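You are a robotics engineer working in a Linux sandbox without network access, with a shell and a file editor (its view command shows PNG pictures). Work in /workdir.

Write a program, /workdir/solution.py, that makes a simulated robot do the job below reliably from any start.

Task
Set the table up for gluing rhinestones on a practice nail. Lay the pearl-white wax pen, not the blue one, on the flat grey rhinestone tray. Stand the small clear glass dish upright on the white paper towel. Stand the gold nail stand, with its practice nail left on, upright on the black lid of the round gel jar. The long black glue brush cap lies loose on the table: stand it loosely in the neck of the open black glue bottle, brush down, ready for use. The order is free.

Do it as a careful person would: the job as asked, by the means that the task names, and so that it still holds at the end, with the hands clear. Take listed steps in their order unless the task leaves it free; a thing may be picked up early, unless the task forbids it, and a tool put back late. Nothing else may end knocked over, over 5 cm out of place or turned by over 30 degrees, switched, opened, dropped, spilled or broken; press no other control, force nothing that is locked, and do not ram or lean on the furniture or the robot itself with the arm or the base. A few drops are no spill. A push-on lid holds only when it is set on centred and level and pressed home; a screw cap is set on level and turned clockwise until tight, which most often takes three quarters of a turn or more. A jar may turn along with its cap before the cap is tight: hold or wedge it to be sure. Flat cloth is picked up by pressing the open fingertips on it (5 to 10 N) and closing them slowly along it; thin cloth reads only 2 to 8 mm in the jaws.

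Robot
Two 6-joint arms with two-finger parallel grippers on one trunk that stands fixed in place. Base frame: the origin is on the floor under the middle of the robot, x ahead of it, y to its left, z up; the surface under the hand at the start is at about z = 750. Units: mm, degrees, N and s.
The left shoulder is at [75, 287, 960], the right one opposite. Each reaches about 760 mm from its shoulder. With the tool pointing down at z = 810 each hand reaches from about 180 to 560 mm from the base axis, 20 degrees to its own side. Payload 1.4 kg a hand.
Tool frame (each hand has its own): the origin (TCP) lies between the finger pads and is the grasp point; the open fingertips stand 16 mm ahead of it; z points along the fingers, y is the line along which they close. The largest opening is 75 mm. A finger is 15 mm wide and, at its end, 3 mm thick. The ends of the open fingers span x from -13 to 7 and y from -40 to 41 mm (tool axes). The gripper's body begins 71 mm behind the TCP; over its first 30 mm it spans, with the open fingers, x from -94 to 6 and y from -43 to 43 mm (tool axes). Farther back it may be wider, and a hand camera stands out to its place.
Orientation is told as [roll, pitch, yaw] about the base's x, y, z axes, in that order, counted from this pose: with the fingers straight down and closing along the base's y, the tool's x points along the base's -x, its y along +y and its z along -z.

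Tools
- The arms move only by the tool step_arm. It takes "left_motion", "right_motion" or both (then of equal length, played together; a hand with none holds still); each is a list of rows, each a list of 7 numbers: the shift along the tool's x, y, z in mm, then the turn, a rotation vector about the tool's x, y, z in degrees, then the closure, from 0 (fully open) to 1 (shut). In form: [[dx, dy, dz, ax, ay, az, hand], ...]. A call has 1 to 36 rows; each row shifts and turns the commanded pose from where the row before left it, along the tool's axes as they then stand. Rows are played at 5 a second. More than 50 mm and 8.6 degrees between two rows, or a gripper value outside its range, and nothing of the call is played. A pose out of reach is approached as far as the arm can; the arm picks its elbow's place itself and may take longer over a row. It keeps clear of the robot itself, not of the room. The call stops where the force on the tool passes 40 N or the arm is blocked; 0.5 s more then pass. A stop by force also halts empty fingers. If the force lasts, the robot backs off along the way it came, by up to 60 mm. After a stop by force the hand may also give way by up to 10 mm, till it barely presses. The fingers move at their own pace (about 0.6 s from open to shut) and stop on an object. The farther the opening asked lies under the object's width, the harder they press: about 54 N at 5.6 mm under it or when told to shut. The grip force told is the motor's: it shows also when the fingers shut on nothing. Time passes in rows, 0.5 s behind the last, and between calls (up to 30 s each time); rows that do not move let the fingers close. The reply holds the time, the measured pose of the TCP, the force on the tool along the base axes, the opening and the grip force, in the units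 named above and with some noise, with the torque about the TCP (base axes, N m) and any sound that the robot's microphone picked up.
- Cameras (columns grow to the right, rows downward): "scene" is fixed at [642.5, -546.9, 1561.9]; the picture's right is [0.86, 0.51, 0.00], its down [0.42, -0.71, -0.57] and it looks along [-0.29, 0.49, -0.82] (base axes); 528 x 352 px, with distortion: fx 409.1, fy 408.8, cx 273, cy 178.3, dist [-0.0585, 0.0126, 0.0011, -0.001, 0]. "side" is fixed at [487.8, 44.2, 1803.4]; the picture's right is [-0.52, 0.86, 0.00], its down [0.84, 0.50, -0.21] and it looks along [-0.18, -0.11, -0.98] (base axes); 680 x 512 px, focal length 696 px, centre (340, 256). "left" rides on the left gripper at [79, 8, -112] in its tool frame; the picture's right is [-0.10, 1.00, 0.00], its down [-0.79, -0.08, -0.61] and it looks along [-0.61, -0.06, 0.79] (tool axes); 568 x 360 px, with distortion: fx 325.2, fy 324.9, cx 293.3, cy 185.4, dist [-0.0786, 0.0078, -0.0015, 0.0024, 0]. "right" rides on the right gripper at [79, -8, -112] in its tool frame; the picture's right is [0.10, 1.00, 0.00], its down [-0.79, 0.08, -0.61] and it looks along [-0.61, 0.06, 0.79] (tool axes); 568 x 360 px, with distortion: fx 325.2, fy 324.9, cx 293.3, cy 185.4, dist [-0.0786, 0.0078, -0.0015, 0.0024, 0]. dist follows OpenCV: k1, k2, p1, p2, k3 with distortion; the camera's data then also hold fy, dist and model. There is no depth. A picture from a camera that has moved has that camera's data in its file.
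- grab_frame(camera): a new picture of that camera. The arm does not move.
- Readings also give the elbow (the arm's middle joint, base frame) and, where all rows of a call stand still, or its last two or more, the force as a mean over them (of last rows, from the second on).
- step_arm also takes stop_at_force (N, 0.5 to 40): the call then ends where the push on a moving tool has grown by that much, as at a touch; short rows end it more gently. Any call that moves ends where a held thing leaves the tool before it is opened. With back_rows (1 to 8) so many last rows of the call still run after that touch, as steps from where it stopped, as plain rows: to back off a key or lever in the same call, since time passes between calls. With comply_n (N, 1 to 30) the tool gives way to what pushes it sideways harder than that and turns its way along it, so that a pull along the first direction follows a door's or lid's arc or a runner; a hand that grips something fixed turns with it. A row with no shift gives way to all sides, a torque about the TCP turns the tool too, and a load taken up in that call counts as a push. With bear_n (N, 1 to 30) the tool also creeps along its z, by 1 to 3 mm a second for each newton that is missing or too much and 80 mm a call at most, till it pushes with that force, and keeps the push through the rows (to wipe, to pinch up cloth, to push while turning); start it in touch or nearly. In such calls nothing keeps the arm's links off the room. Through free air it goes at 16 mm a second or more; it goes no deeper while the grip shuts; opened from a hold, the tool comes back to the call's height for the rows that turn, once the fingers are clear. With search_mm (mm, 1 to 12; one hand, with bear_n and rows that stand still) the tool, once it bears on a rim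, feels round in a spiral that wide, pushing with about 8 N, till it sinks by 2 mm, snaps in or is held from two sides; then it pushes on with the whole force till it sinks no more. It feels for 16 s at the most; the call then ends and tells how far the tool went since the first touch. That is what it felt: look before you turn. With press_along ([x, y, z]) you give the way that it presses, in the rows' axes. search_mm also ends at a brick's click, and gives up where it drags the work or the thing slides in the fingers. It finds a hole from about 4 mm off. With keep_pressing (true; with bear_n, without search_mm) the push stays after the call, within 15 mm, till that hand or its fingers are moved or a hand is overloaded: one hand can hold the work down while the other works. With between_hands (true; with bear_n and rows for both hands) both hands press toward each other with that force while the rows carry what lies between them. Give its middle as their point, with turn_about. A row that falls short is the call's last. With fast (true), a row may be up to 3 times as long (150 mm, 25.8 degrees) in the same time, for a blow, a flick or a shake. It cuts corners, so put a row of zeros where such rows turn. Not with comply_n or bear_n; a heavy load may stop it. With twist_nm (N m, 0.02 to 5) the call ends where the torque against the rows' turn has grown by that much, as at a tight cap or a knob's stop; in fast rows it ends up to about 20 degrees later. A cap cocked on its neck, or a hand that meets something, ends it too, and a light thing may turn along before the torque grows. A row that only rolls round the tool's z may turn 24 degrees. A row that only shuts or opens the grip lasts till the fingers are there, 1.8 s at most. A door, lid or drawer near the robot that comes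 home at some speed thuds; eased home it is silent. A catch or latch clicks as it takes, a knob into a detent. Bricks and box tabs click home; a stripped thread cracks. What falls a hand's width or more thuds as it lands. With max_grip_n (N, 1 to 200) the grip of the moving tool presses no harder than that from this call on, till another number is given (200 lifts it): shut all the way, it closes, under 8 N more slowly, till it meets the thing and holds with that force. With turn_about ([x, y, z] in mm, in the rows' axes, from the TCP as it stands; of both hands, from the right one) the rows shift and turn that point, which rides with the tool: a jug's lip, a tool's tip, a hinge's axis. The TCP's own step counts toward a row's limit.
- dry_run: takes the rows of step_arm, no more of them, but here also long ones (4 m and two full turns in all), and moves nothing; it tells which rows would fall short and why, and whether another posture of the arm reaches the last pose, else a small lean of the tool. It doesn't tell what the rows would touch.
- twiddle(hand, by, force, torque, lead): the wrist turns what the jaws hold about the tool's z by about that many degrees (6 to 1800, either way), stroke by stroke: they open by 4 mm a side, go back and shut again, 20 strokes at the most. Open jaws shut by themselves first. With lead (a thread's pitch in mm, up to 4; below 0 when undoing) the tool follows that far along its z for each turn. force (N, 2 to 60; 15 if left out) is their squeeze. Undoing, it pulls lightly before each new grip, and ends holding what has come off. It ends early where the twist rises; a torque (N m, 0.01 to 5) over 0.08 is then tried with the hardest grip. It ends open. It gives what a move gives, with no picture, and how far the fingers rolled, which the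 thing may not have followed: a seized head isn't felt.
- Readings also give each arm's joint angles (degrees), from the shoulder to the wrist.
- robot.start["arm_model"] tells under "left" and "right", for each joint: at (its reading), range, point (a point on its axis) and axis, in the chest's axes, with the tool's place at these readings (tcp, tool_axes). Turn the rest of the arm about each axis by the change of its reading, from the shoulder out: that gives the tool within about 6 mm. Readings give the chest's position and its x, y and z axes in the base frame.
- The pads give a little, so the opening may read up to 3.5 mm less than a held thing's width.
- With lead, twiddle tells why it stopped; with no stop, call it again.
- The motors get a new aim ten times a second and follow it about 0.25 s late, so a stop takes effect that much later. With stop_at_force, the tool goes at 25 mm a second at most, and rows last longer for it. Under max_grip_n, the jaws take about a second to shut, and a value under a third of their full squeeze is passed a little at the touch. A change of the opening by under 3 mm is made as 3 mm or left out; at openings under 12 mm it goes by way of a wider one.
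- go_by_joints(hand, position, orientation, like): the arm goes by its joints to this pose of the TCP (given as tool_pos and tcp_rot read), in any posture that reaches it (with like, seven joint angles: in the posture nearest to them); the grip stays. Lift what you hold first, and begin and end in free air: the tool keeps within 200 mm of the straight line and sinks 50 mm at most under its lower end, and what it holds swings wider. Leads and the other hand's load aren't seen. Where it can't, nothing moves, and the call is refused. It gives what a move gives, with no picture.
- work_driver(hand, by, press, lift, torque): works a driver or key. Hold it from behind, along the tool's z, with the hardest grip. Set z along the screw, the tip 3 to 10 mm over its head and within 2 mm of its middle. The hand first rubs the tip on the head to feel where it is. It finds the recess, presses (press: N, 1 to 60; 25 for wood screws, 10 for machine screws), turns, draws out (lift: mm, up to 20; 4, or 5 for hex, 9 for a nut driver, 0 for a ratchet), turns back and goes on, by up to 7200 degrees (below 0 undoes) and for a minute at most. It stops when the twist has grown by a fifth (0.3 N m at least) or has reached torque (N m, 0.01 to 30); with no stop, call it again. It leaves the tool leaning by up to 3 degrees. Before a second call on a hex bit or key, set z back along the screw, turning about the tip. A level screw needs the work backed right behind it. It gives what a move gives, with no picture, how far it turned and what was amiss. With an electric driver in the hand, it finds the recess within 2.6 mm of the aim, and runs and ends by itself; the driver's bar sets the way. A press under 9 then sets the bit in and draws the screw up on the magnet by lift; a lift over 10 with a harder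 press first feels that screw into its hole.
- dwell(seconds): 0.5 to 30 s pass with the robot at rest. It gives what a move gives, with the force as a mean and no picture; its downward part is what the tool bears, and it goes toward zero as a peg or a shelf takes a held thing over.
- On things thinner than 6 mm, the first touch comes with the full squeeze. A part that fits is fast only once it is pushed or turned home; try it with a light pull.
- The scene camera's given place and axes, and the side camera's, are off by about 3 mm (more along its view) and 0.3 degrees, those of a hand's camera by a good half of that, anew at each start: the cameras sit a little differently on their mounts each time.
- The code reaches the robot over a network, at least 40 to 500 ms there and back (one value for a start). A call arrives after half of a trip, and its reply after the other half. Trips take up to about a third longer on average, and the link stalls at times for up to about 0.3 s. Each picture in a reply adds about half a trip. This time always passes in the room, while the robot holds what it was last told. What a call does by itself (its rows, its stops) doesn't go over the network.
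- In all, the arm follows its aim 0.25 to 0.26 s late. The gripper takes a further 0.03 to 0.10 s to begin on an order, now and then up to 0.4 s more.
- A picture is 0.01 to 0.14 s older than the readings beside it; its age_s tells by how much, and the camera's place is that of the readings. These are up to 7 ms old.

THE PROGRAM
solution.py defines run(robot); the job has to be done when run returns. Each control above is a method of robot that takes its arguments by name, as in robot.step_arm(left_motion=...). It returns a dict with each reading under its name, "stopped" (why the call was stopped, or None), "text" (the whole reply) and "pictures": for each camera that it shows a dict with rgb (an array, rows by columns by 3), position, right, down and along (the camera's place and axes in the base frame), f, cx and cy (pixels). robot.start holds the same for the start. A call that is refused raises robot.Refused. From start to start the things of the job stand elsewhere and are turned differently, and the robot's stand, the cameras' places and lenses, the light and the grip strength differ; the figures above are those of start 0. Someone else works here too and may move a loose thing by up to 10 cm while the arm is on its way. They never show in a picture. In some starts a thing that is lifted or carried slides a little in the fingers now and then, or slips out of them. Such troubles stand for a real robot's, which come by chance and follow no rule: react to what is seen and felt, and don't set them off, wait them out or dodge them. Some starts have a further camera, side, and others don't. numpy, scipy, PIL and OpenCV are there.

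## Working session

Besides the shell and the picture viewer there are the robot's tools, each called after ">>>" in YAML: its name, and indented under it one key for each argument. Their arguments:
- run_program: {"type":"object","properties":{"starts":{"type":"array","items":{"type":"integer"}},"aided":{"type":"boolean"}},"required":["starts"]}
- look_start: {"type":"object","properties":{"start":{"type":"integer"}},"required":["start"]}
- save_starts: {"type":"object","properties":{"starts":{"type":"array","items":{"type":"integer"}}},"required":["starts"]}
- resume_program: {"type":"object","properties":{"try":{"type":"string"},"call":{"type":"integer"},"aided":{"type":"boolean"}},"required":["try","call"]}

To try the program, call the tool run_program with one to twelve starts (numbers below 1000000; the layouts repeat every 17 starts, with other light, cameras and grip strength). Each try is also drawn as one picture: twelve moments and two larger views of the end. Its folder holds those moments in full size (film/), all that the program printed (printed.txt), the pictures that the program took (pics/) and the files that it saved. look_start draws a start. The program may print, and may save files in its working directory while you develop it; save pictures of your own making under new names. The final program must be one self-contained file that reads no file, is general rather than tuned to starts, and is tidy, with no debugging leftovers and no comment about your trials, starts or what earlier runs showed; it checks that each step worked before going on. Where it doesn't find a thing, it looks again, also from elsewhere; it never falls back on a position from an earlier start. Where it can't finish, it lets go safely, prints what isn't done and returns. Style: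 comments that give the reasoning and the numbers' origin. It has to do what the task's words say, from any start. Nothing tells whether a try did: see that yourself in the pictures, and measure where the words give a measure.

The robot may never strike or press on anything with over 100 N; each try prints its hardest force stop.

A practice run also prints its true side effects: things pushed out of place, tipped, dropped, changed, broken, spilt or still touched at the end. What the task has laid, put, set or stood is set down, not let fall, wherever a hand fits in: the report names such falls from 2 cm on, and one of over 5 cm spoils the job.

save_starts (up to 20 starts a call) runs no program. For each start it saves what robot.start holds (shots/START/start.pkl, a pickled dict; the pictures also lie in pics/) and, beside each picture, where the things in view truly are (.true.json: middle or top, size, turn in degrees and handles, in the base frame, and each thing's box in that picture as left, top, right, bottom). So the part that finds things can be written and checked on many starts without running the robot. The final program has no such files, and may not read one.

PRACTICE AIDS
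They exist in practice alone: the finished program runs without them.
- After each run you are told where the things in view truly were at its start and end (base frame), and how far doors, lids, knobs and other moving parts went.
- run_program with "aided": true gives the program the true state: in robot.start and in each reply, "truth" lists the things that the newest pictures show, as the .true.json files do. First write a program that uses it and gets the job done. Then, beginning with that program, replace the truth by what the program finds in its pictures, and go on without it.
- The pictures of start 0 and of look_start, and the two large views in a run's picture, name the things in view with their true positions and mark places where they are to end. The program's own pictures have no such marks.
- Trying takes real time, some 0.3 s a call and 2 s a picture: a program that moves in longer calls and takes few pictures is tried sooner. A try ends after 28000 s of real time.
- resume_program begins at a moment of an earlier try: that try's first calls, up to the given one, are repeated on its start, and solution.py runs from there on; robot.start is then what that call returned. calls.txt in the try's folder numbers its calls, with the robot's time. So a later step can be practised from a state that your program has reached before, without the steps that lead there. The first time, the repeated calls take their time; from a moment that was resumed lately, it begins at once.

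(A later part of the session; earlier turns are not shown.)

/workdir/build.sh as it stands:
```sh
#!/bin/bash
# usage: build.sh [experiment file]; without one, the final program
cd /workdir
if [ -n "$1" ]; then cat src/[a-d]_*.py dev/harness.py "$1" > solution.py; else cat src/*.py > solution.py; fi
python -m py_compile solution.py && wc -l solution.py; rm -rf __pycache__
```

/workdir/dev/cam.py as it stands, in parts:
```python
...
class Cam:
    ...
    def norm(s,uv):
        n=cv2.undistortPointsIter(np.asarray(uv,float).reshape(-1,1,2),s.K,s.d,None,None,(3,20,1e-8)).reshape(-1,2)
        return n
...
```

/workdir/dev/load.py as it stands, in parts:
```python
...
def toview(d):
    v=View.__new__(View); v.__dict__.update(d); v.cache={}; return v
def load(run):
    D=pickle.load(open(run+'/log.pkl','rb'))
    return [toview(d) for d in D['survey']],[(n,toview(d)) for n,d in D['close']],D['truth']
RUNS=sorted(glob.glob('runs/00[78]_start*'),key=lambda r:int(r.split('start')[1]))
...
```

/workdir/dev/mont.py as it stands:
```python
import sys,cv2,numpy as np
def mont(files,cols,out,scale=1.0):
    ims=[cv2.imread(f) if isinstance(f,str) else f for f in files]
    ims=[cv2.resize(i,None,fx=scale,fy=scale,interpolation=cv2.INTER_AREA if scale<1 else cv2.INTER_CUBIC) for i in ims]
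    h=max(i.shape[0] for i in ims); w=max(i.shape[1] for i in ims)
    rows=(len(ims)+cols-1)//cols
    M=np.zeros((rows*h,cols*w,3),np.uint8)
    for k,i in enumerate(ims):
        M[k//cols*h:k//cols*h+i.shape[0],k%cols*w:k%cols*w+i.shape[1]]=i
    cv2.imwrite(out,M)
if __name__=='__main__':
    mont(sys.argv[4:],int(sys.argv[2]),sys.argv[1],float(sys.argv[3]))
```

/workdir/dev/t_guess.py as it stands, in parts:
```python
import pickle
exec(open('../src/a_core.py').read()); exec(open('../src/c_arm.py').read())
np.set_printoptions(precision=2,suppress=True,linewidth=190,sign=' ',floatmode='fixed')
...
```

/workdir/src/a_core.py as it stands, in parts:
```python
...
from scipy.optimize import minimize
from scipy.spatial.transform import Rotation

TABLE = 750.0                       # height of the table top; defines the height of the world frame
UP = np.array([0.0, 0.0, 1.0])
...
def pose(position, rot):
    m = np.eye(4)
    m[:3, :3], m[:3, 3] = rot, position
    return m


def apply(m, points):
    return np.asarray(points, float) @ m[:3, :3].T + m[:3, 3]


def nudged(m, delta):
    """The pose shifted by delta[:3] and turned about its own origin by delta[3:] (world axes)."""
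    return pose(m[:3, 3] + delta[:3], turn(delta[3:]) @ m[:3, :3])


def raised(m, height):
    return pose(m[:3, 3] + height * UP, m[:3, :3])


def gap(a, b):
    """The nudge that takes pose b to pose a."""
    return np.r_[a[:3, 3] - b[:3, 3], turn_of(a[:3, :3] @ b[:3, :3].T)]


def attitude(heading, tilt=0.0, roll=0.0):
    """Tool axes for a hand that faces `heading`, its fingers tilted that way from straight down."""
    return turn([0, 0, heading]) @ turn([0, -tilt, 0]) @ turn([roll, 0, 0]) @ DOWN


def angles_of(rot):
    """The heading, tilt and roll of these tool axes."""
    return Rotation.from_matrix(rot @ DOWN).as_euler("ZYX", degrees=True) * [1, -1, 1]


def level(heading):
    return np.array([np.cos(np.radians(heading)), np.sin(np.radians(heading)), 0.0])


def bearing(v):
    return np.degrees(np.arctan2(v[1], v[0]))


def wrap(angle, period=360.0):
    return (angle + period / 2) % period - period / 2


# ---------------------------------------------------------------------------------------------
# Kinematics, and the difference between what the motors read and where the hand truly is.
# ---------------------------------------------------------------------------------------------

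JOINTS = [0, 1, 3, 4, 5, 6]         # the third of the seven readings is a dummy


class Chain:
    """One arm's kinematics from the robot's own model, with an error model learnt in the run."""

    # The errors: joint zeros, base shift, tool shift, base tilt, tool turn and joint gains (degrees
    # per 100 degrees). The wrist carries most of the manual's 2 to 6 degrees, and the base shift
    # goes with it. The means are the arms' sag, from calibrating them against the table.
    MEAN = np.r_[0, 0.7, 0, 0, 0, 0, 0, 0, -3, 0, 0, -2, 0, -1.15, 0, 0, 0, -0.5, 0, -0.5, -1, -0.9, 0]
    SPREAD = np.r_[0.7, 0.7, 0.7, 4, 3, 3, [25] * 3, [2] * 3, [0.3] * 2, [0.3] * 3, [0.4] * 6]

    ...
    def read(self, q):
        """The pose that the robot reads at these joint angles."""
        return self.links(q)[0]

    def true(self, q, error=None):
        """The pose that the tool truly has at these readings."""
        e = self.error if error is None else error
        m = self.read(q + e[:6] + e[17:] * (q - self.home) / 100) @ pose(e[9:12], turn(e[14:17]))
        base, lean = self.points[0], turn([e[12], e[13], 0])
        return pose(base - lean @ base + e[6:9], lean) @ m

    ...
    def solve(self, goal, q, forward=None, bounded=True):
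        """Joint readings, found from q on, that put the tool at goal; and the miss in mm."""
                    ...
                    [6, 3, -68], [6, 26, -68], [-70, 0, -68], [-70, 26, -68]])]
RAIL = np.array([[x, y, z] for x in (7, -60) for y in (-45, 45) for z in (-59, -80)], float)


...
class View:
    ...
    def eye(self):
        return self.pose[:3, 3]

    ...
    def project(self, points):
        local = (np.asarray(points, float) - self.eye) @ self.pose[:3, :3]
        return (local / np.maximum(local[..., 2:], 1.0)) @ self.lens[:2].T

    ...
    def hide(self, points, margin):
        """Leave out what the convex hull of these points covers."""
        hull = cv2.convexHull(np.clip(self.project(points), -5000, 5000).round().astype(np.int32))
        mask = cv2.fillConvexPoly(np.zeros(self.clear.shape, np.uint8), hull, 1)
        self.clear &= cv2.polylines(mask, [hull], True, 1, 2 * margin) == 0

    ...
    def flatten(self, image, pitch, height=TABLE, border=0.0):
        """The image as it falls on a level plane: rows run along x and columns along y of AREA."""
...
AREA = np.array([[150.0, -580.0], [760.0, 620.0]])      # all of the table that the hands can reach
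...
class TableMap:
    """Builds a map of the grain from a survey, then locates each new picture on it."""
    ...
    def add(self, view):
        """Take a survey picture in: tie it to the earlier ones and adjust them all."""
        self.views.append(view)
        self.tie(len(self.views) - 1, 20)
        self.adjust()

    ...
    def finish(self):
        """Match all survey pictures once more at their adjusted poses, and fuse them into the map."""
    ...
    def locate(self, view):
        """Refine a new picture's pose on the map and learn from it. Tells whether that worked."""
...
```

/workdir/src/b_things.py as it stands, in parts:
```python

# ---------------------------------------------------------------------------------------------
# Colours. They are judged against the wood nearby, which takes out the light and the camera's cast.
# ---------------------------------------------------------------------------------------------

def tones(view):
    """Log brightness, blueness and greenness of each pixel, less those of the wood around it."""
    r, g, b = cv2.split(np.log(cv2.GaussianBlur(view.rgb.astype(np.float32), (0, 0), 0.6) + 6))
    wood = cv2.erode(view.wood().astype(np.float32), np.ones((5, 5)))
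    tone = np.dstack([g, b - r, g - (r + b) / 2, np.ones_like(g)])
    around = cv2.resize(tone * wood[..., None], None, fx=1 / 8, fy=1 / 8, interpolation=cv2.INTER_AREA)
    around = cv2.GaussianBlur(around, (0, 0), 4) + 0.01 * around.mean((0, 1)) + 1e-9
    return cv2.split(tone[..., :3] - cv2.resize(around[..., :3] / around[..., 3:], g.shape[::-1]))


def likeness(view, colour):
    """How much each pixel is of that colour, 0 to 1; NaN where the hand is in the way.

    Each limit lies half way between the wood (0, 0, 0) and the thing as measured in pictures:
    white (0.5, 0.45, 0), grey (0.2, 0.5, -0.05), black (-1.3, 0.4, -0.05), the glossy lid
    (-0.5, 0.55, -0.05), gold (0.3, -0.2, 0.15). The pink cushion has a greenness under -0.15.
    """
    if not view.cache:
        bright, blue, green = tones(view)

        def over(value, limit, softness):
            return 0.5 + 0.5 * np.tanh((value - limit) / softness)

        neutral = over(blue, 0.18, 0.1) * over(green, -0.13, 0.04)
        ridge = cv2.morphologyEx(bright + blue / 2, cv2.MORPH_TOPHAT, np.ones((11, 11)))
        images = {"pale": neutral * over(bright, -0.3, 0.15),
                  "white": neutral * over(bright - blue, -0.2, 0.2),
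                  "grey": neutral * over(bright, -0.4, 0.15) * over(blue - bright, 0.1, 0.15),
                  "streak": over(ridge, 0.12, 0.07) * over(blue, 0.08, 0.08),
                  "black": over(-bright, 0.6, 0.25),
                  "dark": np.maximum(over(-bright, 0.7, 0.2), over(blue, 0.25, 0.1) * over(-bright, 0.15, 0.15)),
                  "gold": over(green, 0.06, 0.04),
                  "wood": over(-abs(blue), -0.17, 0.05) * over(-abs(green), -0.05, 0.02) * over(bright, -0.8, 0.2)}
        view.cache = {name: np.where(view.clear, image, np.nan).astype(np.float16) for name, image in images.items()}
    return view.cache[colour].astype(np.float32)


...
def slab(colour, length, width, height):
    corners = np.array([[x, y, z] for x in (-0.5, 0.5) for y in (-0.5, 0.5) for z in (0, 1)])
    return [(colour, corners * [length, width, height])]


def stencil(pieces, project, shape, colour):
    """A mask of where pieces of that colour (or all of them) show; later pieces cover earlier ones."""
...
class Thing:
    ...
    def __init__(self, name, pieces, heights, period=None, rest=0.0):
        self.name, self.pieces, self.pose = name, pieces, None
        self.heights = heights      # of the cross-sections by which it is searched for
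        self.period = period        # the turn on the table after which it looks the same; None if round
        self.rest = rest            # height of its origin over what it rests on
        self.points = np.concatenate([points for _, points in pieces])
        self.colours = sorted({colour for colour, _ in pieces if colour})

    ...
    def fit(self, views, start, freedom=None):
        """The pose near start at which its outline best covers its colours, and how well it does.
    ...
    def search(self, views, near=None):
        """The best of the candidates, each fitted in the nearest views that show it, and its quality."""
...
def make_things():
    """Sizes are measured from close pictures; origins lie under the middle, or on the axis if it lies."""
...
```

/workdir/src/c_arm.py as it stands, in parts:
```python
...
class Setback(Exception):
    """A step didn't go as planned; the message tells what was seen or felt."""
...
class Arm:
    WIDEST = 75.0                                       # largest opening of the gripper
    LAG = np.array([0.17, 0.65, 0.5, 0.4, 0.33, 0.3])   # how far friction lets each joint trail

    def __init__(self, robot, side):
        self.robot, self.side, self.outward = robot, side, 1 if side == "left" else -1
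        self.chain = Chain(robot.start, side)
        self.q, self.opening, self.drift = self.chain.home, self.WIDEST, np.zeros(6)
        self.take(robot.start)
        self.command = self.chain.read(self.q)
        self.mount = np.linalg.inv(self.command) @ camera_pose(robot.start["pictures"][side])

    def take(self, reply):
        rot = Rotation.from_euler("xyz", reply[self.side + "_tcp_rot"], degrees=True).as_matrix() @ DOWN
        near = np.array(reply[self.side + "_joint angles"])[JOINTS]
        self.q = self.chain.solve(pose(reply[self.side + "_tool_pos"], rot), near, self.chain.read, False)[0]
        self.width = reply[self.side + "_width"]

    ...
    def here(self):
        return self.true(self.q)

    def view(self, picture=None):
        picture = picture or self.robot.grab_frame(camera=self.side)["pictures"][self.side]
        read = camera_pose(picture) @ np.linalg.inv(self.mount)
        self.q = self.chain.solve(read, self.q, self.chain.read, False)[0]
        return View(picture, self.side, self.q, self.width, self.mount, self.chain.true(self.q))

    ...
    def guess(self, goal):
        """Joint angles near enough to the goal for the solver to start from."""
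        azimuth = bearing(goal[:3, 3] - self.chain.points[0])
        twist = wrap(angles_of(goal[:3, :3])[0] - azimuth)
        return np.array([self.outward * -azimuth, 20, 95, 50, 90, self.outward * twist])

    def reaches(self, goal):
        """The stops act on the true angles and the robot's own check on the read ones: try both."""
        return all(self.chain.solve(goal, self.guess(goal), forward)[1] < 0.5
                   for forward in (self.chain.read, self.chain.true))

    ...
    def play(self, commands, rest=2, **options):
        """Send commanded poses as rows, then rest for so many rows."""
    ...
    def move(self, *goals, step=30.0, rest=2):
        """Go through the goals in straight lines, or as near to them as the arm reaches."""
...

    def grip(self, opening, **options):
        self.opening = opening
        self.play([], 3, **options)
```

View /workdir/runs/009_start18/film.png

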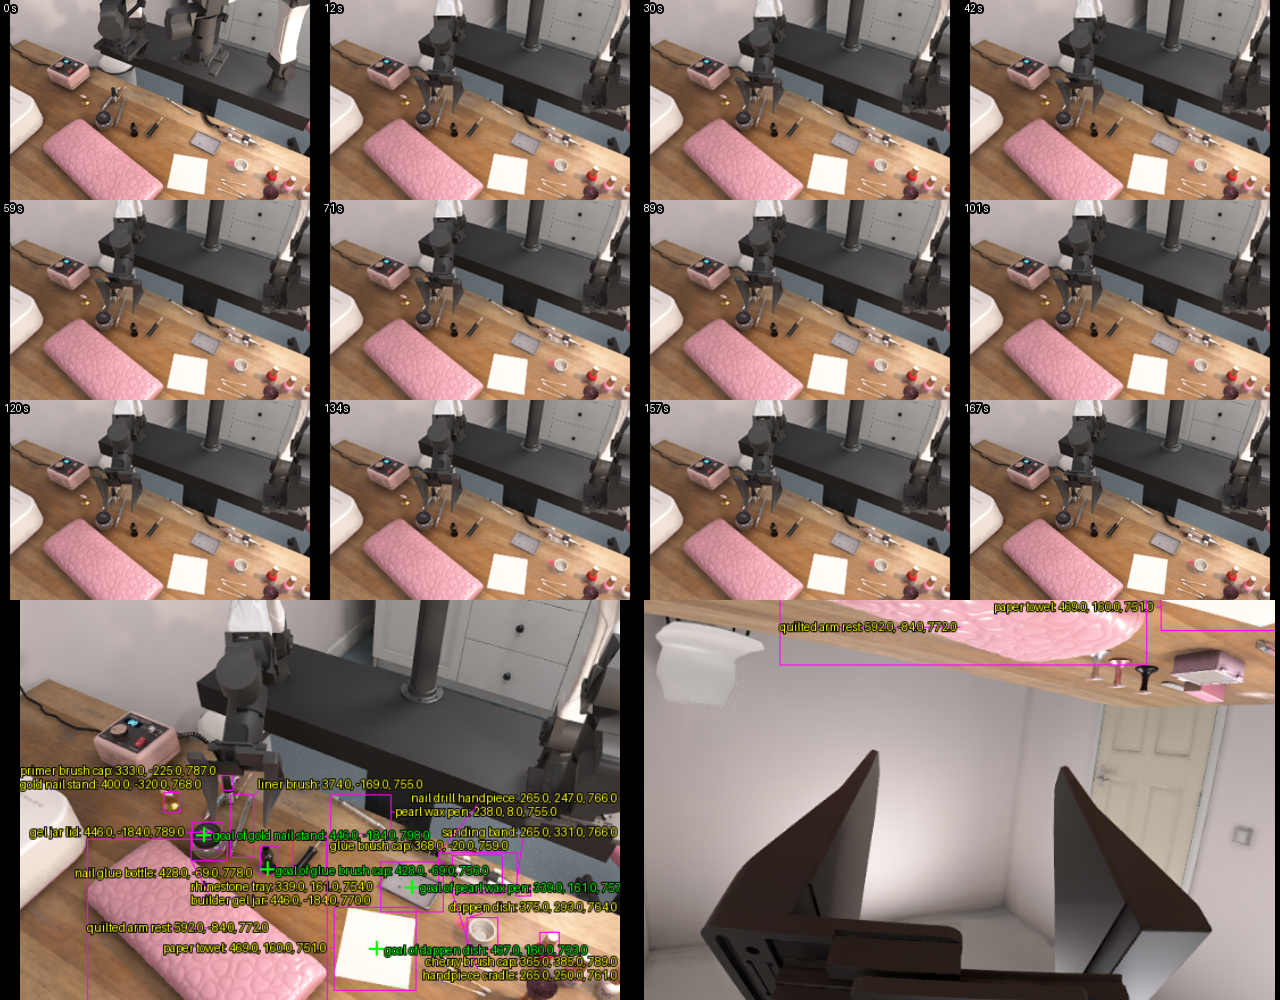

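```bash
cd /workdir; python - <<'E'
s=open('src/a_core.py').read()
s=s.replace("from scipy.spatial.transform import Rotation","from scipy.spatial import ConvexHull, cKDTree\nfrom scipy.spatial.transform import Rotation")
s=s.replace('''def gap(a, b):''','''def backed(m, distance):
    """The tool pose drawn back along the fingers."""
    return pose(m[:3, 3] - distance * m[:3, 2], m[:3, :3])


def gap(a, b):''')
s=s.replace('''def wrap(angle, period=360.0):
    return (angle + period / 2) % period - period / 2
''','''def wrap(angle, period=360.0):
    return (angle + period / 2) % period - period / 2


def box(xs, ys, zs):
    return np.array([[x, y, z] for x in xs for y in ys for z in zs], float)


def skin(pieces, pitch):
    """Points about a pitch apart all over the surface of convex pieces."""
    points = []
    for piece in pieces:
        for a, b, c in piece[ConvexHull(piece).simplices]:
            count = int(np.linalg.norm([b - a, c - b, a - c], axis=1).max() / pitch) + 1
            i, j = np.divide(np.tril_indices(count + 1), count)
            points.append(a + np.outer(i, b - a) + np.outer(j, c - b))
    points = np.concatenate(points)
    return points[np.unique((points / pitch).round(), axis=0, return_index=True)[1]]
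''')
s=s.replace('''RAIL = np.array([[x, y, z] for x in (7, -60) for y in (-45, 45) for z in (-59, -80)], float)
''','''RAIL = box((-60, 7), (-45, 45), (-80, -59))
# The gripper's body and the wrist behind it, the camera's housing and the bracket that carries it.
HOUSING = [box((-94, 6), (-45, 45), (-190, -71)), box((57, 103), (-30, 30), (-138, -92)),
           box((6, 57), (-18, 18), (-138, -105))]
''')
open('src/a_core.py','w').write(s)

s=open('src/b_things.py').read()
s=s.replace('''    corners = np.array([[x, y, z] for x in (-0.5, 0.5) for y in (-0.5, 0.5) for z in (0, 1)])
    return [(colour, corners * [length, width, height])]''','''    return [(colour, box((-0.5, 0.5), (-0.5, 0.5), (0, 1)) * [length, width, height])]''')
s=s.replace('''        self.colours = sorted''','''        self.skin = skin([points for _, points in pieces], 3.0)
        self.colours = sorted''')
open('src/b_things.py','w').write(s)

s=open('src/c_arm.py').read()
s=s.replace('''    LAG = np.array([0.17, 0.65, 0.5, 0.4, 0.33, 0.3])   # how far friction lets each joint trail
''','''    TRUNK = skin([RAIL] + HOUSING, 7.0)
    FINGER = skin(FINGER, 4.0)
''')
s=s.replace('''        self.take(robot.start)
''','''        self.load = self.hold = None        # the thing in the hand, and its pose in the tool's frame
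        self.take(robot.start)
''')
s=s.replace('''    def view(self, picture=None):''','''    def fingers(self, opening):
        return np.concatenate([(self.FINGER + [0, opening / 2, 0]) * [1, side, 1] for side in (-1, 1)])

    def view(self, picture=None):''')
s=s.replace('''    def grip(self, opening, **options):
        self.opening = opening
        self.play([], 3, **options)
''','''    def shift(self, delta, point=(0, 0, 0), step=2.5):
        """Nudge the command, so that it keeps the lead that it has over the arm; turns are about point."""
        pivot = pose(point, np.eye(3))
        q = self.chain.solve(nudged(self.here @ pivot, np.array(delta, float)) @ np.linalg.inv(pivot), self.q, self.true)[0]
        delta = gap(self.chain.read(q), self.chain.read(self.q))
        shares = np.linspace(0, 1, int(np.linalg.norm(delta[:3]) / step) + 2)[1:]
        self.play([nudged(self.command, share * delta) for share in shares])

    def steer(self, goal, tolerance=1.0, point=(0, 0, 0)):
        """Correct the command until a point of the tool rests where it would at goal.

        Friction holds the arm up to 1 mm to the side of its command and 5 mm above or below it,
        and each start of a motion scatters by 0.4 mm: so the corrections are damped and repeated.
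        """
        pivot = pose(point, np.eye(3))
        for _ in range(14):
            miss = gap(goal @ pivot, self.here @ pivot)
            if np.linalg.norm(miss[:2]) < tolerance and abs(miss[2]) < 1.5:
                return True
            self.shift(miss * [0.7, 0.7, 0.8, 0.4, 0.4, 0.4], point)
        return False

    def land(self, goal):
        """Lower the hand, or its load, onto a surface that it meets at goal; tell how much higher it did.

        The joints give about 2 mm for each newton, and the force reading is too rough for a touch:
        so aim 5 mm into the surface and then take back what the arm didn't follow.
        """
        self.move(raised(goal, 5), step=6)
        self.steer(raised(goal, 5))
        self.shift(np.r_[0, 0, goal[2, 3] - 5 - self.here[2, 3], 0, 0, 0])
        height = self.here[2, 3] - goal[2, 3]
        self.shift(np.r_[0, 0, max(height + 4, 0), 0, 0, 0])
        return height

    def grip(self, opening, **options):
        self.opening = opening
        self.play([], 3, **options)
''')
s+='''

# ---------------------------------------------------------------------------------------------
# Keeping clear of what stands on the table.
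# ---------------------------------------------------------------------------------------------

def clutter(views, things):
    """Points that fill whatever else stands on the table: the space that no view sees wood through."""
    pitch, masks = 4.0, []
    for view in views:
        known = view.clear
        for thing in things:
            outline = stencil(thing.pieces, lambda p: view.project(apply(thing.pose, p)), known.shape, "all")
            known = known & (cv2.dilate(outline, np.ones((9, 9))) == 0)
        masks.append(np.where(known, view.wood(), np.nan).astype(np.float32))
    levels, standing, top = np.arange(2, 90, 6), True, 0
    for height in levels:
        flat = np.array([view.flatten(mask, pitch, TABLE + height, np.nan) for view, mask in zip(views, masks)])
        wood, seen = (flat > 0.9).sum(0), np.isfinite(flat).sum(0)
        if height == levels[0]:
            table = cv2.convexHull(cv2.findNonZero(cv2.erode(np.uint8(wood > 2), np.ones((3, 3)))))
            table = cv2.fillConvexPoly(np.zeros(wood.shape, np.uint8), table, 1) > 0
        solid = (wood <= seen / 8) & (seen > 1) & table
        standing &= solid       # higher up, what stands on nothing is only space that no view saw
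        top = np.where(standing | (solid & (height < 30)), height, top)
    # The polish bottles' copper caps pass for wood, so all that is 32 mm high may be as tall as they are.
    top[cv2.dilate(np.uint8(top >= 32), np.ones((2, 2))) > 0] = levels[-1]
    cells = np.argwhere(top[..., None] >= levels)
    return np.c_[AREA[0] + pitch * cells[:, :2], TABLE + levels[cells[:, 2]]]


class Room:
    """Tells how far a hand stays from the obstacles."""

    AMPLE = 30.0    # more room than this makes no difference

    def __init__(self, points):
        self.tree, self.top = cKDTree(points), points[:, 2].max()

    def distance(self, points):
        points = points[points[:, 2] < self.top + self.AMPLE]
        return self.tree.query(points, distance_upper_bound=self.AMPLE)[0].min(initial=self.AMPLE)

    def clearance(self, tool, tips):
        """The room round the hand; tips are the points of its fingers and its load, which may touch the table."""
        trunk = apply(tool, Arm.TRUNK)
        return min(self.distance(np.r_[trunk, apply(tool, tips)]), trunk[:, 2].min() - TABLE)
'''
open('src/c_arm.py','w').write(s)
E
cat > src/d_job.py <<'E'


# ---------------------------------------------------------------------------------------------
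# The job.
# ---------------------------------------------------------------------------------------------

# Viewpoints for the left hand (x, y, z, heading, tilt, roll); the right hand's are their mirror
# images. They overlap widely and differ in every angle, which is what shows the arm's errors.
PARKED = (250, 330, 950, 10, 0, 0)
SURVEY = [PARKED, (235, 130, 940, 0, 0, 0), (340, 70, 920, -25, 3, 8), (440, 120, 915, -5, 14, 0),
          (420, 200, 900, -85, 5, -10), (370, 330, 930, -35, 0, 0), (450, 300, 920, 20, 10, -8),
          (370, 220, 920, 65, 0, 5), (330, 420, 920, 45, 5, 0)]

# For each thing that is carried: its width, the opening to come at it with, and the height of the
# fingertips over its underside. Only the dish is tall enough to be held without touching the table.
GRIPS = {"pen": (10, 30, 0), "dish": (42, 66, 10), "stand": (32, 52, 0), "cap": (15, 34, 0)}
SQUEEZE = 20.0      # N: ample for things of a few grams, and it makes the jaws close slowly
TIP = np.array([[-3, 0, 16.5], [6, 0, 16.5]])


def pinch(point, heading, tilt):
    """The tool pose with the middle of the finger pads over point and the fingertips level with it."""
    rot = attitude(heading, tilt)
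    return pose(point - np.r_[(rot @ [1.5, 0, 14])[:2], (TIP @ rot[2]).min()], rot)


def crowding(clearance):
    """The cost of coming this near to something: none with ample room, and steep under 10 mm."""
    return 40 / (clearance + 0.5) - 40 / (Room.AMPLE + 0.5)


class Job:
    def __init__(self, robot):
        self.robot = robot
        self.arms = [Arm(robot, side) for side in ("left", "right")]
        self.table = TableMap({arm.side: arm.chain for arm in self.arms})
        self.things = {thing.name: thing for thing in make_things()}
        self.clutter = None

    # ----- looking -----

    @staticmethod
    def viewpoint(arm, stance):
        x, y, z, heading, tilt, roll = np.multiply(stance, [1, arm.outward, 1, arm.outward, 1, arm.outward])
        return pose([x, y, z], attitude(heading, tilt, roll))

    def survey(self):
        """Calibrate both arms against the table's grain and picture all of the work area."""
        for arm in self.arms:
            # A short first step keeps the two pictures alike however far the wrist is off.
            self.table.add(arm.view(self.robot.start["pictures"][arm.side]))
            arm.move(nudged(arm.here, np.array([-20, 45 * arm.outward, -35, 0, 0, 0])), rest=4)
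            self.table.add(arm.view())
            arm.move(self.viewpoint(arm, PARKED), step=40)
        for arm in self.arms:
            for stance in SURVEY:
                arm.move(self.viewpoint(arm, stance), step=40, rest=4)
                self.table.add(arm.view())
            arm.move(self.viewpoint(arm, PARKED), step=40)
        self.table.finish()
        self.take_stock(self.table.views)

    def take_stock(self, views):
        for thing in self.things.values():
            thing.pose, quality = thing.search(views)[0]
            note(thing.name, thing.place, quality)
        self.clutter = clutter(views, self.things.values())

    def look(self, arm):
        """A new picture, located on the table; the arm's true pose follows from it."""
        arm.play([], 2)
        view = arm.view()
        view.located = self.table.locate(view)
        if view.located:
            arm.drift = gap(view.tool, arm.chain.true(view.q))
        view.pose = arm.here @ arm.mount
        snap(view)
        return view

    def confirm(self, view, thing):
        """Refine a thing's pose in a close picture, and make sure that it is still there."""
        found, quality = thing.fit([view], thing.pose)
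        note("confirm", thing.name, view.located, gap(found, thing.pose), quality)
        if quality < 0.15 or np.linalg.norm(found[:3, 3] - thing.place) > 8:
            raise Setback(f"the {thing.name} is no longer where it was")
        thing.pose = found

    # ----- moving -----

    def room(self, *left_out):
        things = [thing for thing in self.things.values() if thing not in left_out]
        return Room(np.concatenate([self.clutter] + [apply(thing.pose, thing.skin) for thing in things]))

    def go(self, arm, goal, aside=()):
        """Go to goal over what lies between. A load stays as low as it can, so that a slip is harmless."""
        room, tips = self.room(arm.load, *aside), arm.fingers(arm.width)
        if arm.load:
            tips = np.r_[tips, apply(arm.hold, arm.load.skin)]
        margin, step = (10, 10) if arm.load else (22, 25)
        way = [arm.here] + arm.way(arm.here, goal, 15)
        # At either end the hand may be nearer than the margin to something that it stands beside.
        ends = [room.clearance(m, tips) - 1 for m in (way[0], way[-1])]
        heights = []
        for m in way:
            near = [np.linalg.norm(gap(m, end) * [1, 1, 0, 3, 3, 3]) for end in (way[0], way[-1])]
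            needed = min(margin, *(max(end, 2) + 0.3 * distance for end, distance in zip(ends, near)))
            m = raised(m, max(0, TABLE + 12 - apply(m, tips)[:, 2].min()))
            while room.clearance(m, tips) < needed:
                m = raised(m, 6)
            heights.append(m[2, 3])
        heights = np.maximum.reduce([np.r_[heights[1:], 0], heights, np.r_[0, heights[:-1]]])
        heights = np.minimum(np.maximum.accumulate(heights), np.maximum.accumulate(heights[::-1])[::-1])
        way = [raised(m, height - m[2, 3]) for m, height in zip(way, heights)]
        arm.move(way[0], step=step, rest=1)
        arm.move(*way[1:], step=step, rest=1)
        arm.move(goal, step=step)

    def park(self, arm):
        self.go(arm, self.viewpoint(arm, PARKED))
        arm.grip(Arm.WIDEST)

    # ----- picking up and setting down -----

    @staticmethod
    def best(arm, room, tips, options, ceiling=np.inf):
        """Of (cost, tool pose, ...) options, the cheapest one in reach, the crowding there counted in."""
        chosen = (ceiling, None)
        for cost, tool, *rest in sorted(options, key=lambda option: option[0]):
            if cost >= chosen[0]:
                break
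            cost += crowding(min(room.clearance(m, tips) for m in (tool, backed(tool, 30))))
            if cost < chosen[0] and all(arm.reaches(m) for m in (tool, raised(tool, 45), backed(tool, 75))):
                chosen = (cost, tool, *rest)
        return chosen

    @staticmethod
    def stances(arm, point, headings, tilt, preferred=None):
        """Options for pinching at point; a heading that twists the wrist less costs less."""
        azimuth = bearing(point - arm.chain.points[0])
        twists = wrap(np.array(headings, float) - azimuth)
        return [((twist / 90) ** 2 + (0 if preferred is None else (wrap(azimuth + twist - preferred, 180) / 20) ** 2),
                 pinch(point, azimuth + twist, tilt)) for twist in twists if abs(twist) < 112]

    def plan(self, thing, support, height):
        """The arm, the grasp and the place pose for carrying a thing onto the middle of a support."""
        _, opening, lift = GRIPS[thing.name]
        start, end = thing.place + (lift - thing.rest) * UP, support.place + (height + lift) * UP
        around, lengthwise = np.arange(0, 360, 15), thing.period is not None
        rooms, plans = (self.room(thing), self.room(thing, support)), []
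        for arm in self.arms:
            for tilt in (0, 8, 16, 24, 32):
                # The hand tilts alike at both ends, which keeps the thing level.
                headings = bearing(thing.pose[:3, 0]) + np.array([0, 180]) if lengthwise else around
                along = bearing(support.pose[:3, 0]) if lengthwise else None
                grasp = self.best(arm, rooms[0], arm.fingers(opening), self.stances(arm, start, headings, tilt), 12)
                if grasp[1] is not None:
                    place = self.best(arm, rooms[1], arm.fingers(opening), self.stances(arm, end, around + (along or 0), tilt, along), 40)
                    if place[1] is not None:
                        plans.append((grasp[0] + place[0] + tilt / 12, arm, grasp[1], place[1]))
        if not plans:
            raise Setback(f"no hand can take the {thing.name} to the {support.name}")
        cost, *plan = min(plans, key=lambda plan: plan[0])
        note("plan", thing.name, cost, plan[0].side, angles_of(plan[1][:3, :3]), angles_of(plan[2][:3, :3]))
        return plan

    def pick(self, arm, thing, grasp):
        """Come down on a thing, looking at it twice on the way, and grip it."""
        width, opening, lift = GRIPS[thing.name]
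        grasp = np.linalg.inv(thing.pose) @ grasp
        arm.grip(opening)
        self.go(arm, backed(thing.pose @ grasp, 75))
        self.confirm(self.look(arm), thing)
        arm.move(backed(thing.pose @ grasp, 28), step=10)
        self.confirm(self.look(arm), thing)
        if lift:
            arm.move(thing.pose @ grasp, step=6)
            arm.steer(thing.pose @ grasp)
        else:
            height = arm.land(thing.pose @ grasp)
            note("landed", height, gap(arm.here, thing.pose @ grasp))
            if height > 4.5:
                raise Setback(f"the fingers came down on something beside the {thing.name}")
        self.confirm(self.look(arm), thing)
        arm.grip(0, max_grip_n=SQUEEZE)
        arm.play([], 4)
        note("width", arm.width)
        if not width - 5 < arm.width < width + 3:
            raise Setback(f"the jaws read {arm.width:.0f} mm on the {thing.name}")
        arm.load, arm.hold = thing, np.linalg.inv(arm.here) @ thing.pose
        arm.hold[1, 3] = 0      # the jaws have centred it

    def set_down(self, arm, goal):
        """Lower the load until it rests at goal, and let go of it."""
        thing = arm.load
        height = arm.land(goal @ np.linalg.inv(arm.hold))
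        note("set down", height, gap(arm.here @ arm.hold, goal))
        thing.pose = pose(np.r_[(arm.here @ arm.hold)[:2, 3], goal[2, 3]], goal[:3, :3])
        for opening in (arm.width + 4, GRIPS[thing.name][1]):
            arm.grip(opening)
        arm.load = None

    def transfer(self, name, onto, height):
        thing, support = self.things[name], self.things[onto]
        arm, grasp, place = self.plan(thing, support, height)
        goal = np.linalg.inv(support.pose) @ place @ np.linalg.inv(grasp) @ thing.pose
        self.pick(arm, thing, grasp)
        self.go(arm, raised(support.pose @ goal @ np.linalg.inv(arm.hold), 16))
        view = self.look(arm)
        view.hide(apply(arm.here @ arm.hold, thing.points), 4)
        self.confirm(view, support)
        self.set_down(arm, support.pose @ goal)
        self.look(arm)
        arm.move(backed(arm.here, 75), step=8)
        self.look(arm)
        self.park(arm)
E
cat > dev/harness.py <<'E'


# ===== development harness =====
import pickle, time, traceback
np.set_printoptions(precision=1, suppress=True, linewidth=190, sign=' ', floatmode='fixed')
LOG = []; SNAPS = []; NOTES = []
def note(*a):
    NOTES.append(f"[{len(LOG)}|{len(SNAPS)}] " + ' '.join(f"{x:.2f}" if isinstance(x, float) else str(x) for x in a))
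def snap(view, **more):
    job = KEEP.get('job')
    SNAPS.append(dict({k: (v.copy() if k == 'clear' else v) for k, v in vars(view).items() if k != 'cache'}, call=len(LOG), truth=dict(KEEP['robot'].truth),
                      poses={n: t.pose for n, t in job.things.items()}, arms={a.side: (a.here, a.width, a.load and a.load.name, None if a.hold is None else a.hold.copy()) for a in job.arms}, **more))
KEEP = {}
class Proxy:
    def __init__(s, robot): s._r = robot; s.start = robot.start; s.Refused = robot.Refused; s.truth = {}; s.note(robot.start)
    def note(s, r):
        for t in r.get('truth') or []: s.truth[t['name']] = t
    def __getattr__(s, name):
        def call(**kw):
            r = getattr(s._r, name)(**kw); LOG.append((name, kw, {k: v for k, v in r.items() if k != 'pictures'})); s.note(r)
            if r.get('stopped'): note('STOPPED', r['stopped'])
            return r
        return call
_Job = Job
class Job(_Job):
    def __init__(s, robot): KEEP['job'] = s; _Job.__init__(s, robot)
_run = globals().get('run')
def run(robot):
    robot = KEEP['robot'] = Proxy(robot); t = time.time(); keep = {}
    try: experiment(robot, keep)
    except Exception: traceback.print_exc(file=__import__('sys').stdout)
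    finally:
        print('real', round(time.time() - t), 'cpu', round(time.process_time()), 'calls', len(LOG))
        open('notes.txt', 'w').write('\n'.join(NOTES) + '\n')
        job = KEEP['job']
        survey = [{k: v for k, v in vars(w).items() if k != 'cache'} for w in job.table.views]
        pickle.dump(dict(start=robot.start, log=LOG, truth=robot.truth, snaps=SNAPS, survey=survey, clutter=job.clutter,
                         errors={a.side: a.chain.error for a in job.arms}, **keep), open('log.pkl', 'wb'))
E
cat > dev/e4.py <<'E'
def experiment(robot, keep):
    job = Job(robot); job.survey()
    for a in (("pen", "tray", 8), ("dish", "towel", 1.5), ("stand", "jar", 45)):
        job.transfer(*a)
    for arm in job.arms:
        for st in SURVEY[2:6]:
            arm.move(job.viewpoint(arm, st), step=40); job.look(arm)
        arm.move(job.viewpoint(arm, PARKED), step=40)
E
cat > dev/off.py <<'E'
# offline job from a stored survey
exec(open('/workdir/dev/load.py').read())
for f in sorted(glob.glob('src/d_*.py')): exec(compile(open(f).read(),f,'exec'))
POS=pickle.load(open('dev/poses.pkl','rb'))
def note(*a): print('   ',*[f"{x:.2f}" if isinstance(x,float) else x for x in a])
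def snap(*a,**k): pass
class Fake:
    def __init__(s,start): s.start=start
def offline(run):
    D=pickle.load(open(run+'/log.pkl','rb')); job=Job(Fake(D['start']))
    for a in job.arms: a.chain.error=D['errors'][a.side]
    for n,t in job.things.items(): t.pose=POS[run][n][0]
    f=run+'/clutter.npy'
    if not os.path.exists(f): np.save(f,clutter([toview(d) for d in D['survey']],job.things.values()))
    job.clutter=np.load(f)
    return job
E
cat > dev/t_plan.py <<'E'
exec(open('/workdir/dev/off.py').read())
for run in RUNS:
    job=offline(run); print(run[-2:],len(job.clutter)); t0=time.time()
    for n,s,h in (("pen", "tray", 8), ("dish", "towel", 1.5), ("stand", "jar", 45)):
        try: job.plan(job.things[n],job.things[s],h)
        except Setback as e: print(e)
    print('    time',round(time.time()-t0,1))
E
timeout 550 python dev/t_plan.py | paste - - - - - | tr -s ' \t' ' '
```

```text
17 96761 plan pen 0.58 left [-68.32 -0.00 0.00] [-99.29 -0.00 0.00] plan dish 1.92 left [ 15.00 16.00 0.00] [-15.00 16.00 0.00] plan stand 1.72 right [-15.00 16.00 0.00] [-15.00 16.00 0.00] time 5.0
18 99953 plan pen 9.53 right [79.27 16.00 -0.00] [ 88.09 16.00 0.00] plan dish 2.10 left [ 75.00 8.00 0.00] [-30.00 8.00 0.00] plan stand 1.89 right [ 0.00 16.00 0.00] [-15.00 16.00 0.00] time 5.3
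19 103617 plan pen 1.58 left [13.27 -0.00 0.00] [-89.64 -0.00 0.00] plan dish 2.21 left [ 75.00 16.00 0.00] [-15.00 16.00 0.00] plan stand 1.99 right [ 0.00 16.00 0.00] [-15.00 16.00 -0.00] time 5.2
20 97752 plan pen 1.15 left [-6.53 -0.00 0.00] [-99.43 -0.00 0.00] plan dish 1.47 left [ 0.00 16.00 0.00] [-15.00 16.00 0.00] plan stand 1.84 right [ 0.00 16.00 0.00] [-15.00 16.00 0.00] time 4.8
21 102685 plan pen 1.45 left [-2.14 -0.00 0.00] [-108.23 -0.00 0.00] plan dish 1.94 left [30.00 -0.00 0.00] [-105.00 -0.00 0.00] plan stand 1.90 right [-15.00 16.00 0.00] [-15.00 16.00 0.00] time 3.8
22 81707 plan pen 0.78 left [-12.07 -0.00 0.00] [-90.62 -0.00 0.00] plan dish 1.98 left [ 45.00 16.00 0.00] [-15.00 16.00 -0.00] plan stand 1.79 right [ 0.00 16.00 0.00] [-15.00 16.00 0.00] time 6.1
23 91015 plan pen 0.89 left [-77.11 -0.00 0.00] [-89.49 -0.00 0.00] plan dish 0.78 left [30.00 -0.00 0.00] [45.00 -0.00 0.00] plan stand 1.87 right [ 0.00 16.00 0.00] [-15.00 16.00 -0.00] time 5.2
24 93810 plan pen 3.04 left [-3.57 -0.00 0.00] [-88.12 -0.00 0.00] plan dish 1.05 left [ 30.00 8.00 0.00] [-30.00 8.00 0.00] plan stand 1.83 right [ 0.00 16.00 0.00] [-15.00 16.00 0.00] time 5.4
25 95135 plan pen 1.06 left [-90.35 -0.00 0.00] [-81.04 -0.00 0.00] plan dish 1.28 left [ 45.00 8.00 0.00] [-30.00 8.00 0.00] plan stand 1.79 right [-15.00 16.00 0.00] [-15.00 16.00 0.00] time 5.6
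26 85504 plan pen 0.18 left [-78.69 -0.00 0.00] [-3.29 -0.00 0.00] plan dish 2.12 left [ 0.00 24.00 0.00] [-15.00 24.00 0.00] plan stand 1.87 right [ 0.00 16.00 0.00] [-15.00 16.00 0.00] time 4.1
27 105946 plan pen 0.91 left [-11.54 8.00 0.00] [-16.96 8.00 0.00] plan dish 1.68 left [ 0.00 16.00 0.00] [-15.00 16.00 0.00] plan stand 2.05 right [ 0.00 16.00 0.00] [ 0.00 16.00 0.00] time 5.1
28 74154 plan pen 0.87 left [ 7.74 -0.00 0.00] [-74.99 -0.00 0.00] plan dish 2.52 left [ 45.00 24.00 0.00] [-15.00 24.00 0.00] plan stand 1.73 right [-15.00 16.00 0.00] [-15.00 16.00 0.00] time 7.1
29 100371 plan pen 0.64 left [-24.42 -0.00 0.00] [-94.25 -0.00 0.00] plan dish 2.04 left [ 75.00 8.00 0.00] [-30.00 8.00 0.00] plan stand 1.81 right [ 0.00 16.00 0.00] [-15.00 16.00 -0.00] time 5.6
30 103158 plan pen 0.81 left [ 5.04 -0.00 0.00] [-90.45 -0.00 0.00] plan dish 1.39 left [-45.00 -0.00 0.00] [60.00 -0.00 0.00] plan stand 1.88 right [ 0.00 16.00 0.00] [-15.00 16.00 0.00] time 5.0
31 94725 plan pen 1.41 left [-124.35 -0.00 0.00] [-89.58 -0.00 0.00] plan dish 2.16 left [60.00 -0.00 0.00] [60.00 -0.00 0.00] plan stand 1.79 right [ 0.00 16.00 0.00] [-15.00 16.00 0.00] time 7.1
32 91606 plan pen 1.24 left [21.12 -0.00 0.00] [-96.15 -0.00 0.00] plan dish 3.26 left [-45.00 -0.00 0.00] [90.00 -0.00 0.00] plan stand 3.02 right [-15.00 16.00 -0.00] [-15.00 16.00 0.00] time 6.6
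33 101961 plan pen 0.34 left [-8.36 -0.00 0.00] [-68.03 -0.00 0.00] plan dish 2.67 left [-105.00 -0.00 0.00] [60.00 -0.00 0.00] plan stand 1.86 right [ 0.00 16.00 0.00] [-15.00 16.00 0.00] time 5.9
```

```bash
cd /workdir; cat > dev/v5.py <<'E'
exec(open('/workdir/dev/off.py').read())
ims=[]
for run in [r for r in RUNS if r[-2:] in sys.argv[1:]]:
    job=offline(run); P=job.room().tree.data
    H=np.zeros(((AREA[1]-AREA[0])/4).astype(int)+2); c=((P[:,:2]-AREA[0])/4).round().astype(int); np.maximum.at(H,(c[:,0],c[:,1]),P[:,2]-745)
    ims.append(cv2.resize(cv2.applyColorMap((H*2.6).astype('u1'),cv2.COLORMAP_TURBO),None,fx=2.2,fy=2.2,interpolation=cv2.INTER_NEAREST))
mont(ims,2,'v/a.png')
E
python dev/v5.py 18 26 28 33 24 32
```

```text
(no output)
```

View /workdir/v/a.png

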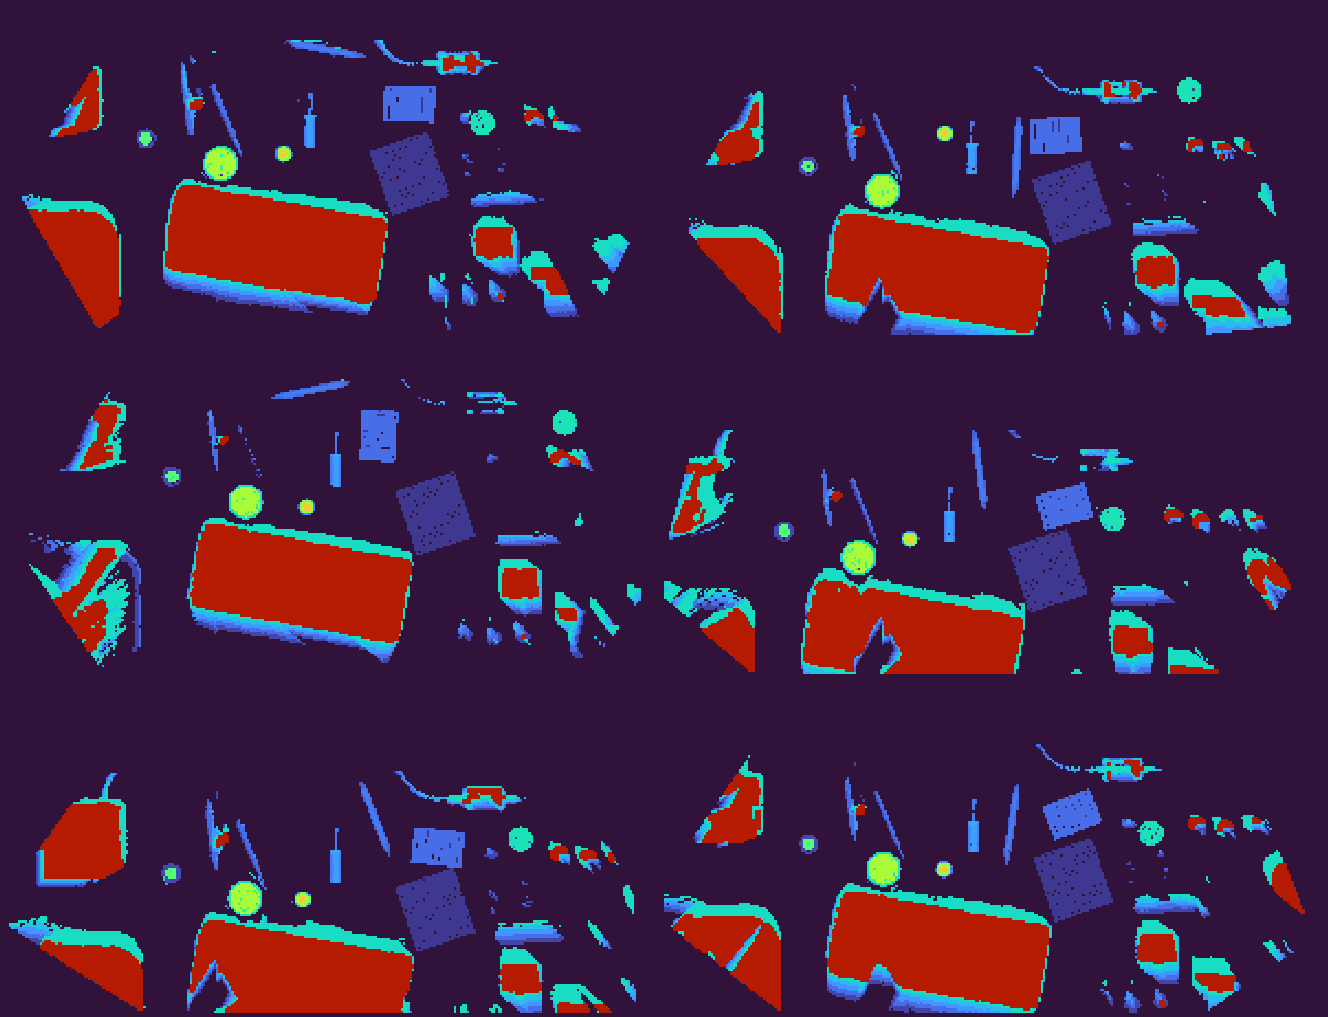

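```bash
cd /workdir; python - <<'E'
s=open('src/c_arm.py').read()
s=s.replace("np.where(known, view.wood(), np.nan)","np.where(known, view.wood() & (likeness(view, \"wood\") > 0.5), np.nan)")
s=s.replace('''            table = cv2.convexHull(cv2.findNonZero(cv2.erode(np.uint8(wood > 2), np.ones((3, 3)))))
            table = cv2.fillConvexPoly(np.zeros(wood.shape, np.uint8), table, 1) > 0
''','''            table = np.cumsum((wood > 2).mean(1, keepdims=True) > 0.3, 0) > 1      # from its near edge on
''')
open('src/c_arm.py','w').write(s)
E
rm runs/00[78]_*/clutter.npy; python dev/v5.py 18 26 28 33 24 32
cat > dev/t1.py <<'E'
exec(open('/workdir/dev/off.py').read())
job=offline([r for r in RUNS if r.endswith('18')][0]); L=job.arms[0]; pen=job.things['pen']; room=job.room(pen)
print(L.chain.low,L.chain.high)
for tilt in (0,8):
  for c,tool in job.stances(L,pen.place-5*UP,bearing(pen.pose[:3,0])+np.array([0,180]),tilt):
    print(c,room.clearance(tool,L.fingers(30)),[L.chain.solve(m,L.guess(m),f) for m in (tool,) for f in (L.chain.read,L.chain.true)])
E
python dev/t1.py
```

```text
[-143.00  -83.00   27.00  -83.00   10.00 -112.00] [ 168.00  113.00  160.00   83.00  170.00  112.00]
0.22053508154692278 3.67855546774384 [(array([ 63.18,  37.60, 106.22,  36.18,  90.00, -37.57]), np.float64(6.593172814128453e-05)), (array([ 63.29,  36.12, 106.48,  35.98,  88.26, -39.32]), np.float64(0.0020550263475700306))]
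0.22053508154692278 3.976044567086185 [(array([ 60.66,  32.36, 114.22,  27.29,  84.86, -39.81]), np.float64(0.00011210207722394361)), (array([ 60.73,  30.93, 114.41,  27.07,  83.11, -41.47]), np.float64(0.0017004010454725554))]
```

View /workdir/v/a.png

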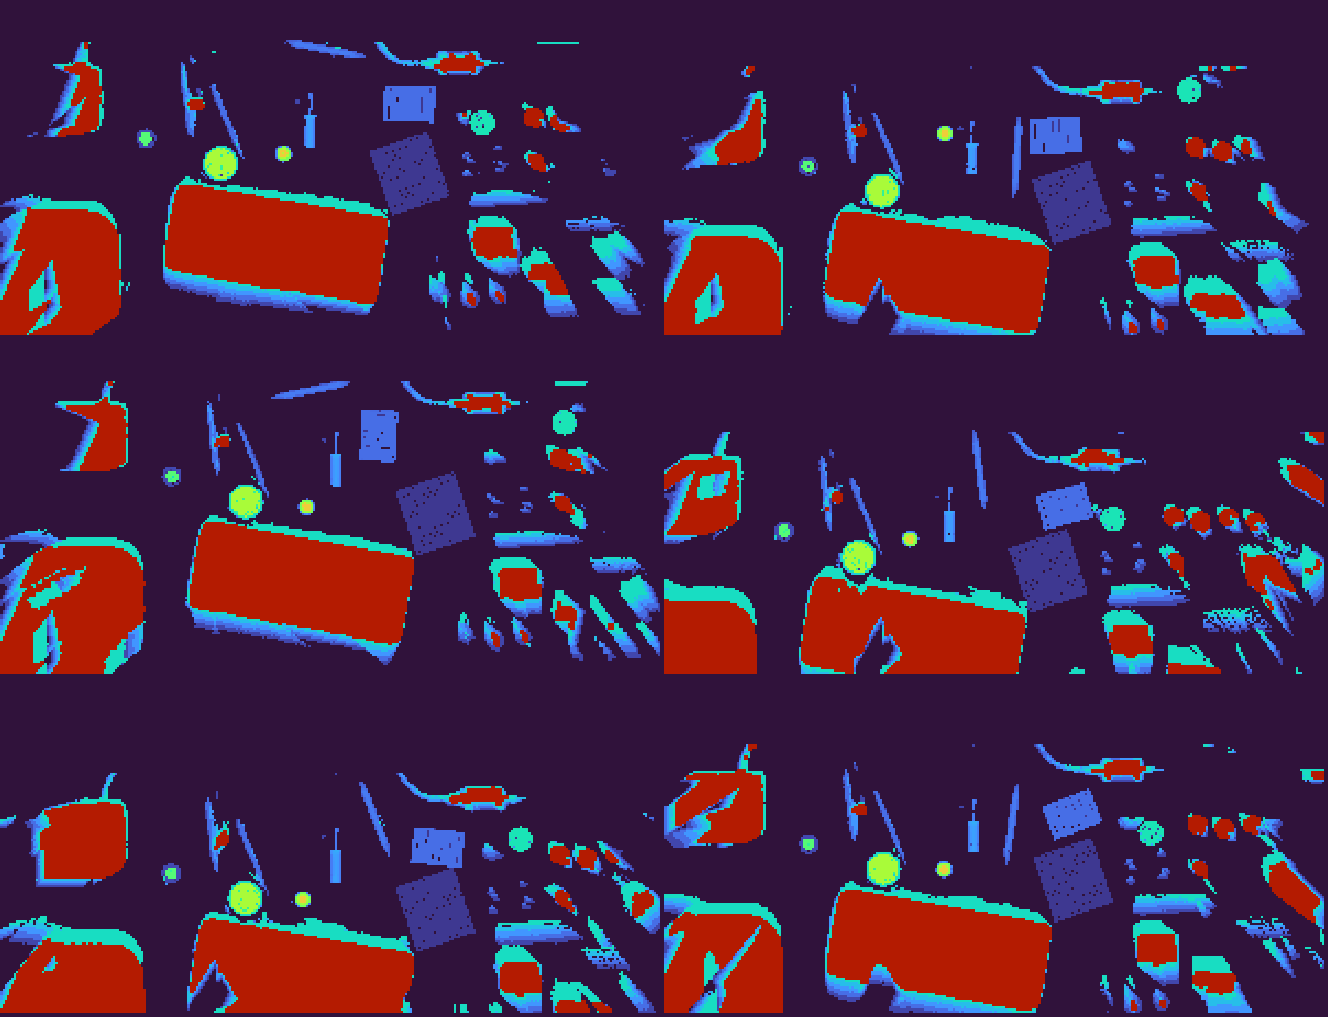

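```bash
cd /workdir; sed -i 's/> 0.3, 0) > 1      # from its near edge on/> 0.3, 0) > 4      # from its near edge on/' src/c_arm.py; rm runs/00[78]_*/clutter.npy; python dev/t1.py | cut -c1-60; ./build.sh dev/e4.py
```

```text
[-143.00  -83.00   27.00  -83.00   10.00 -112.00] [ 168.00  
0.22053508154692278 11.994571148101432 [(array([ 63.18,  37.
0.22053508154692278 11.868207439540015 [(array([ 60.66,  32.
1101 solution.py
```

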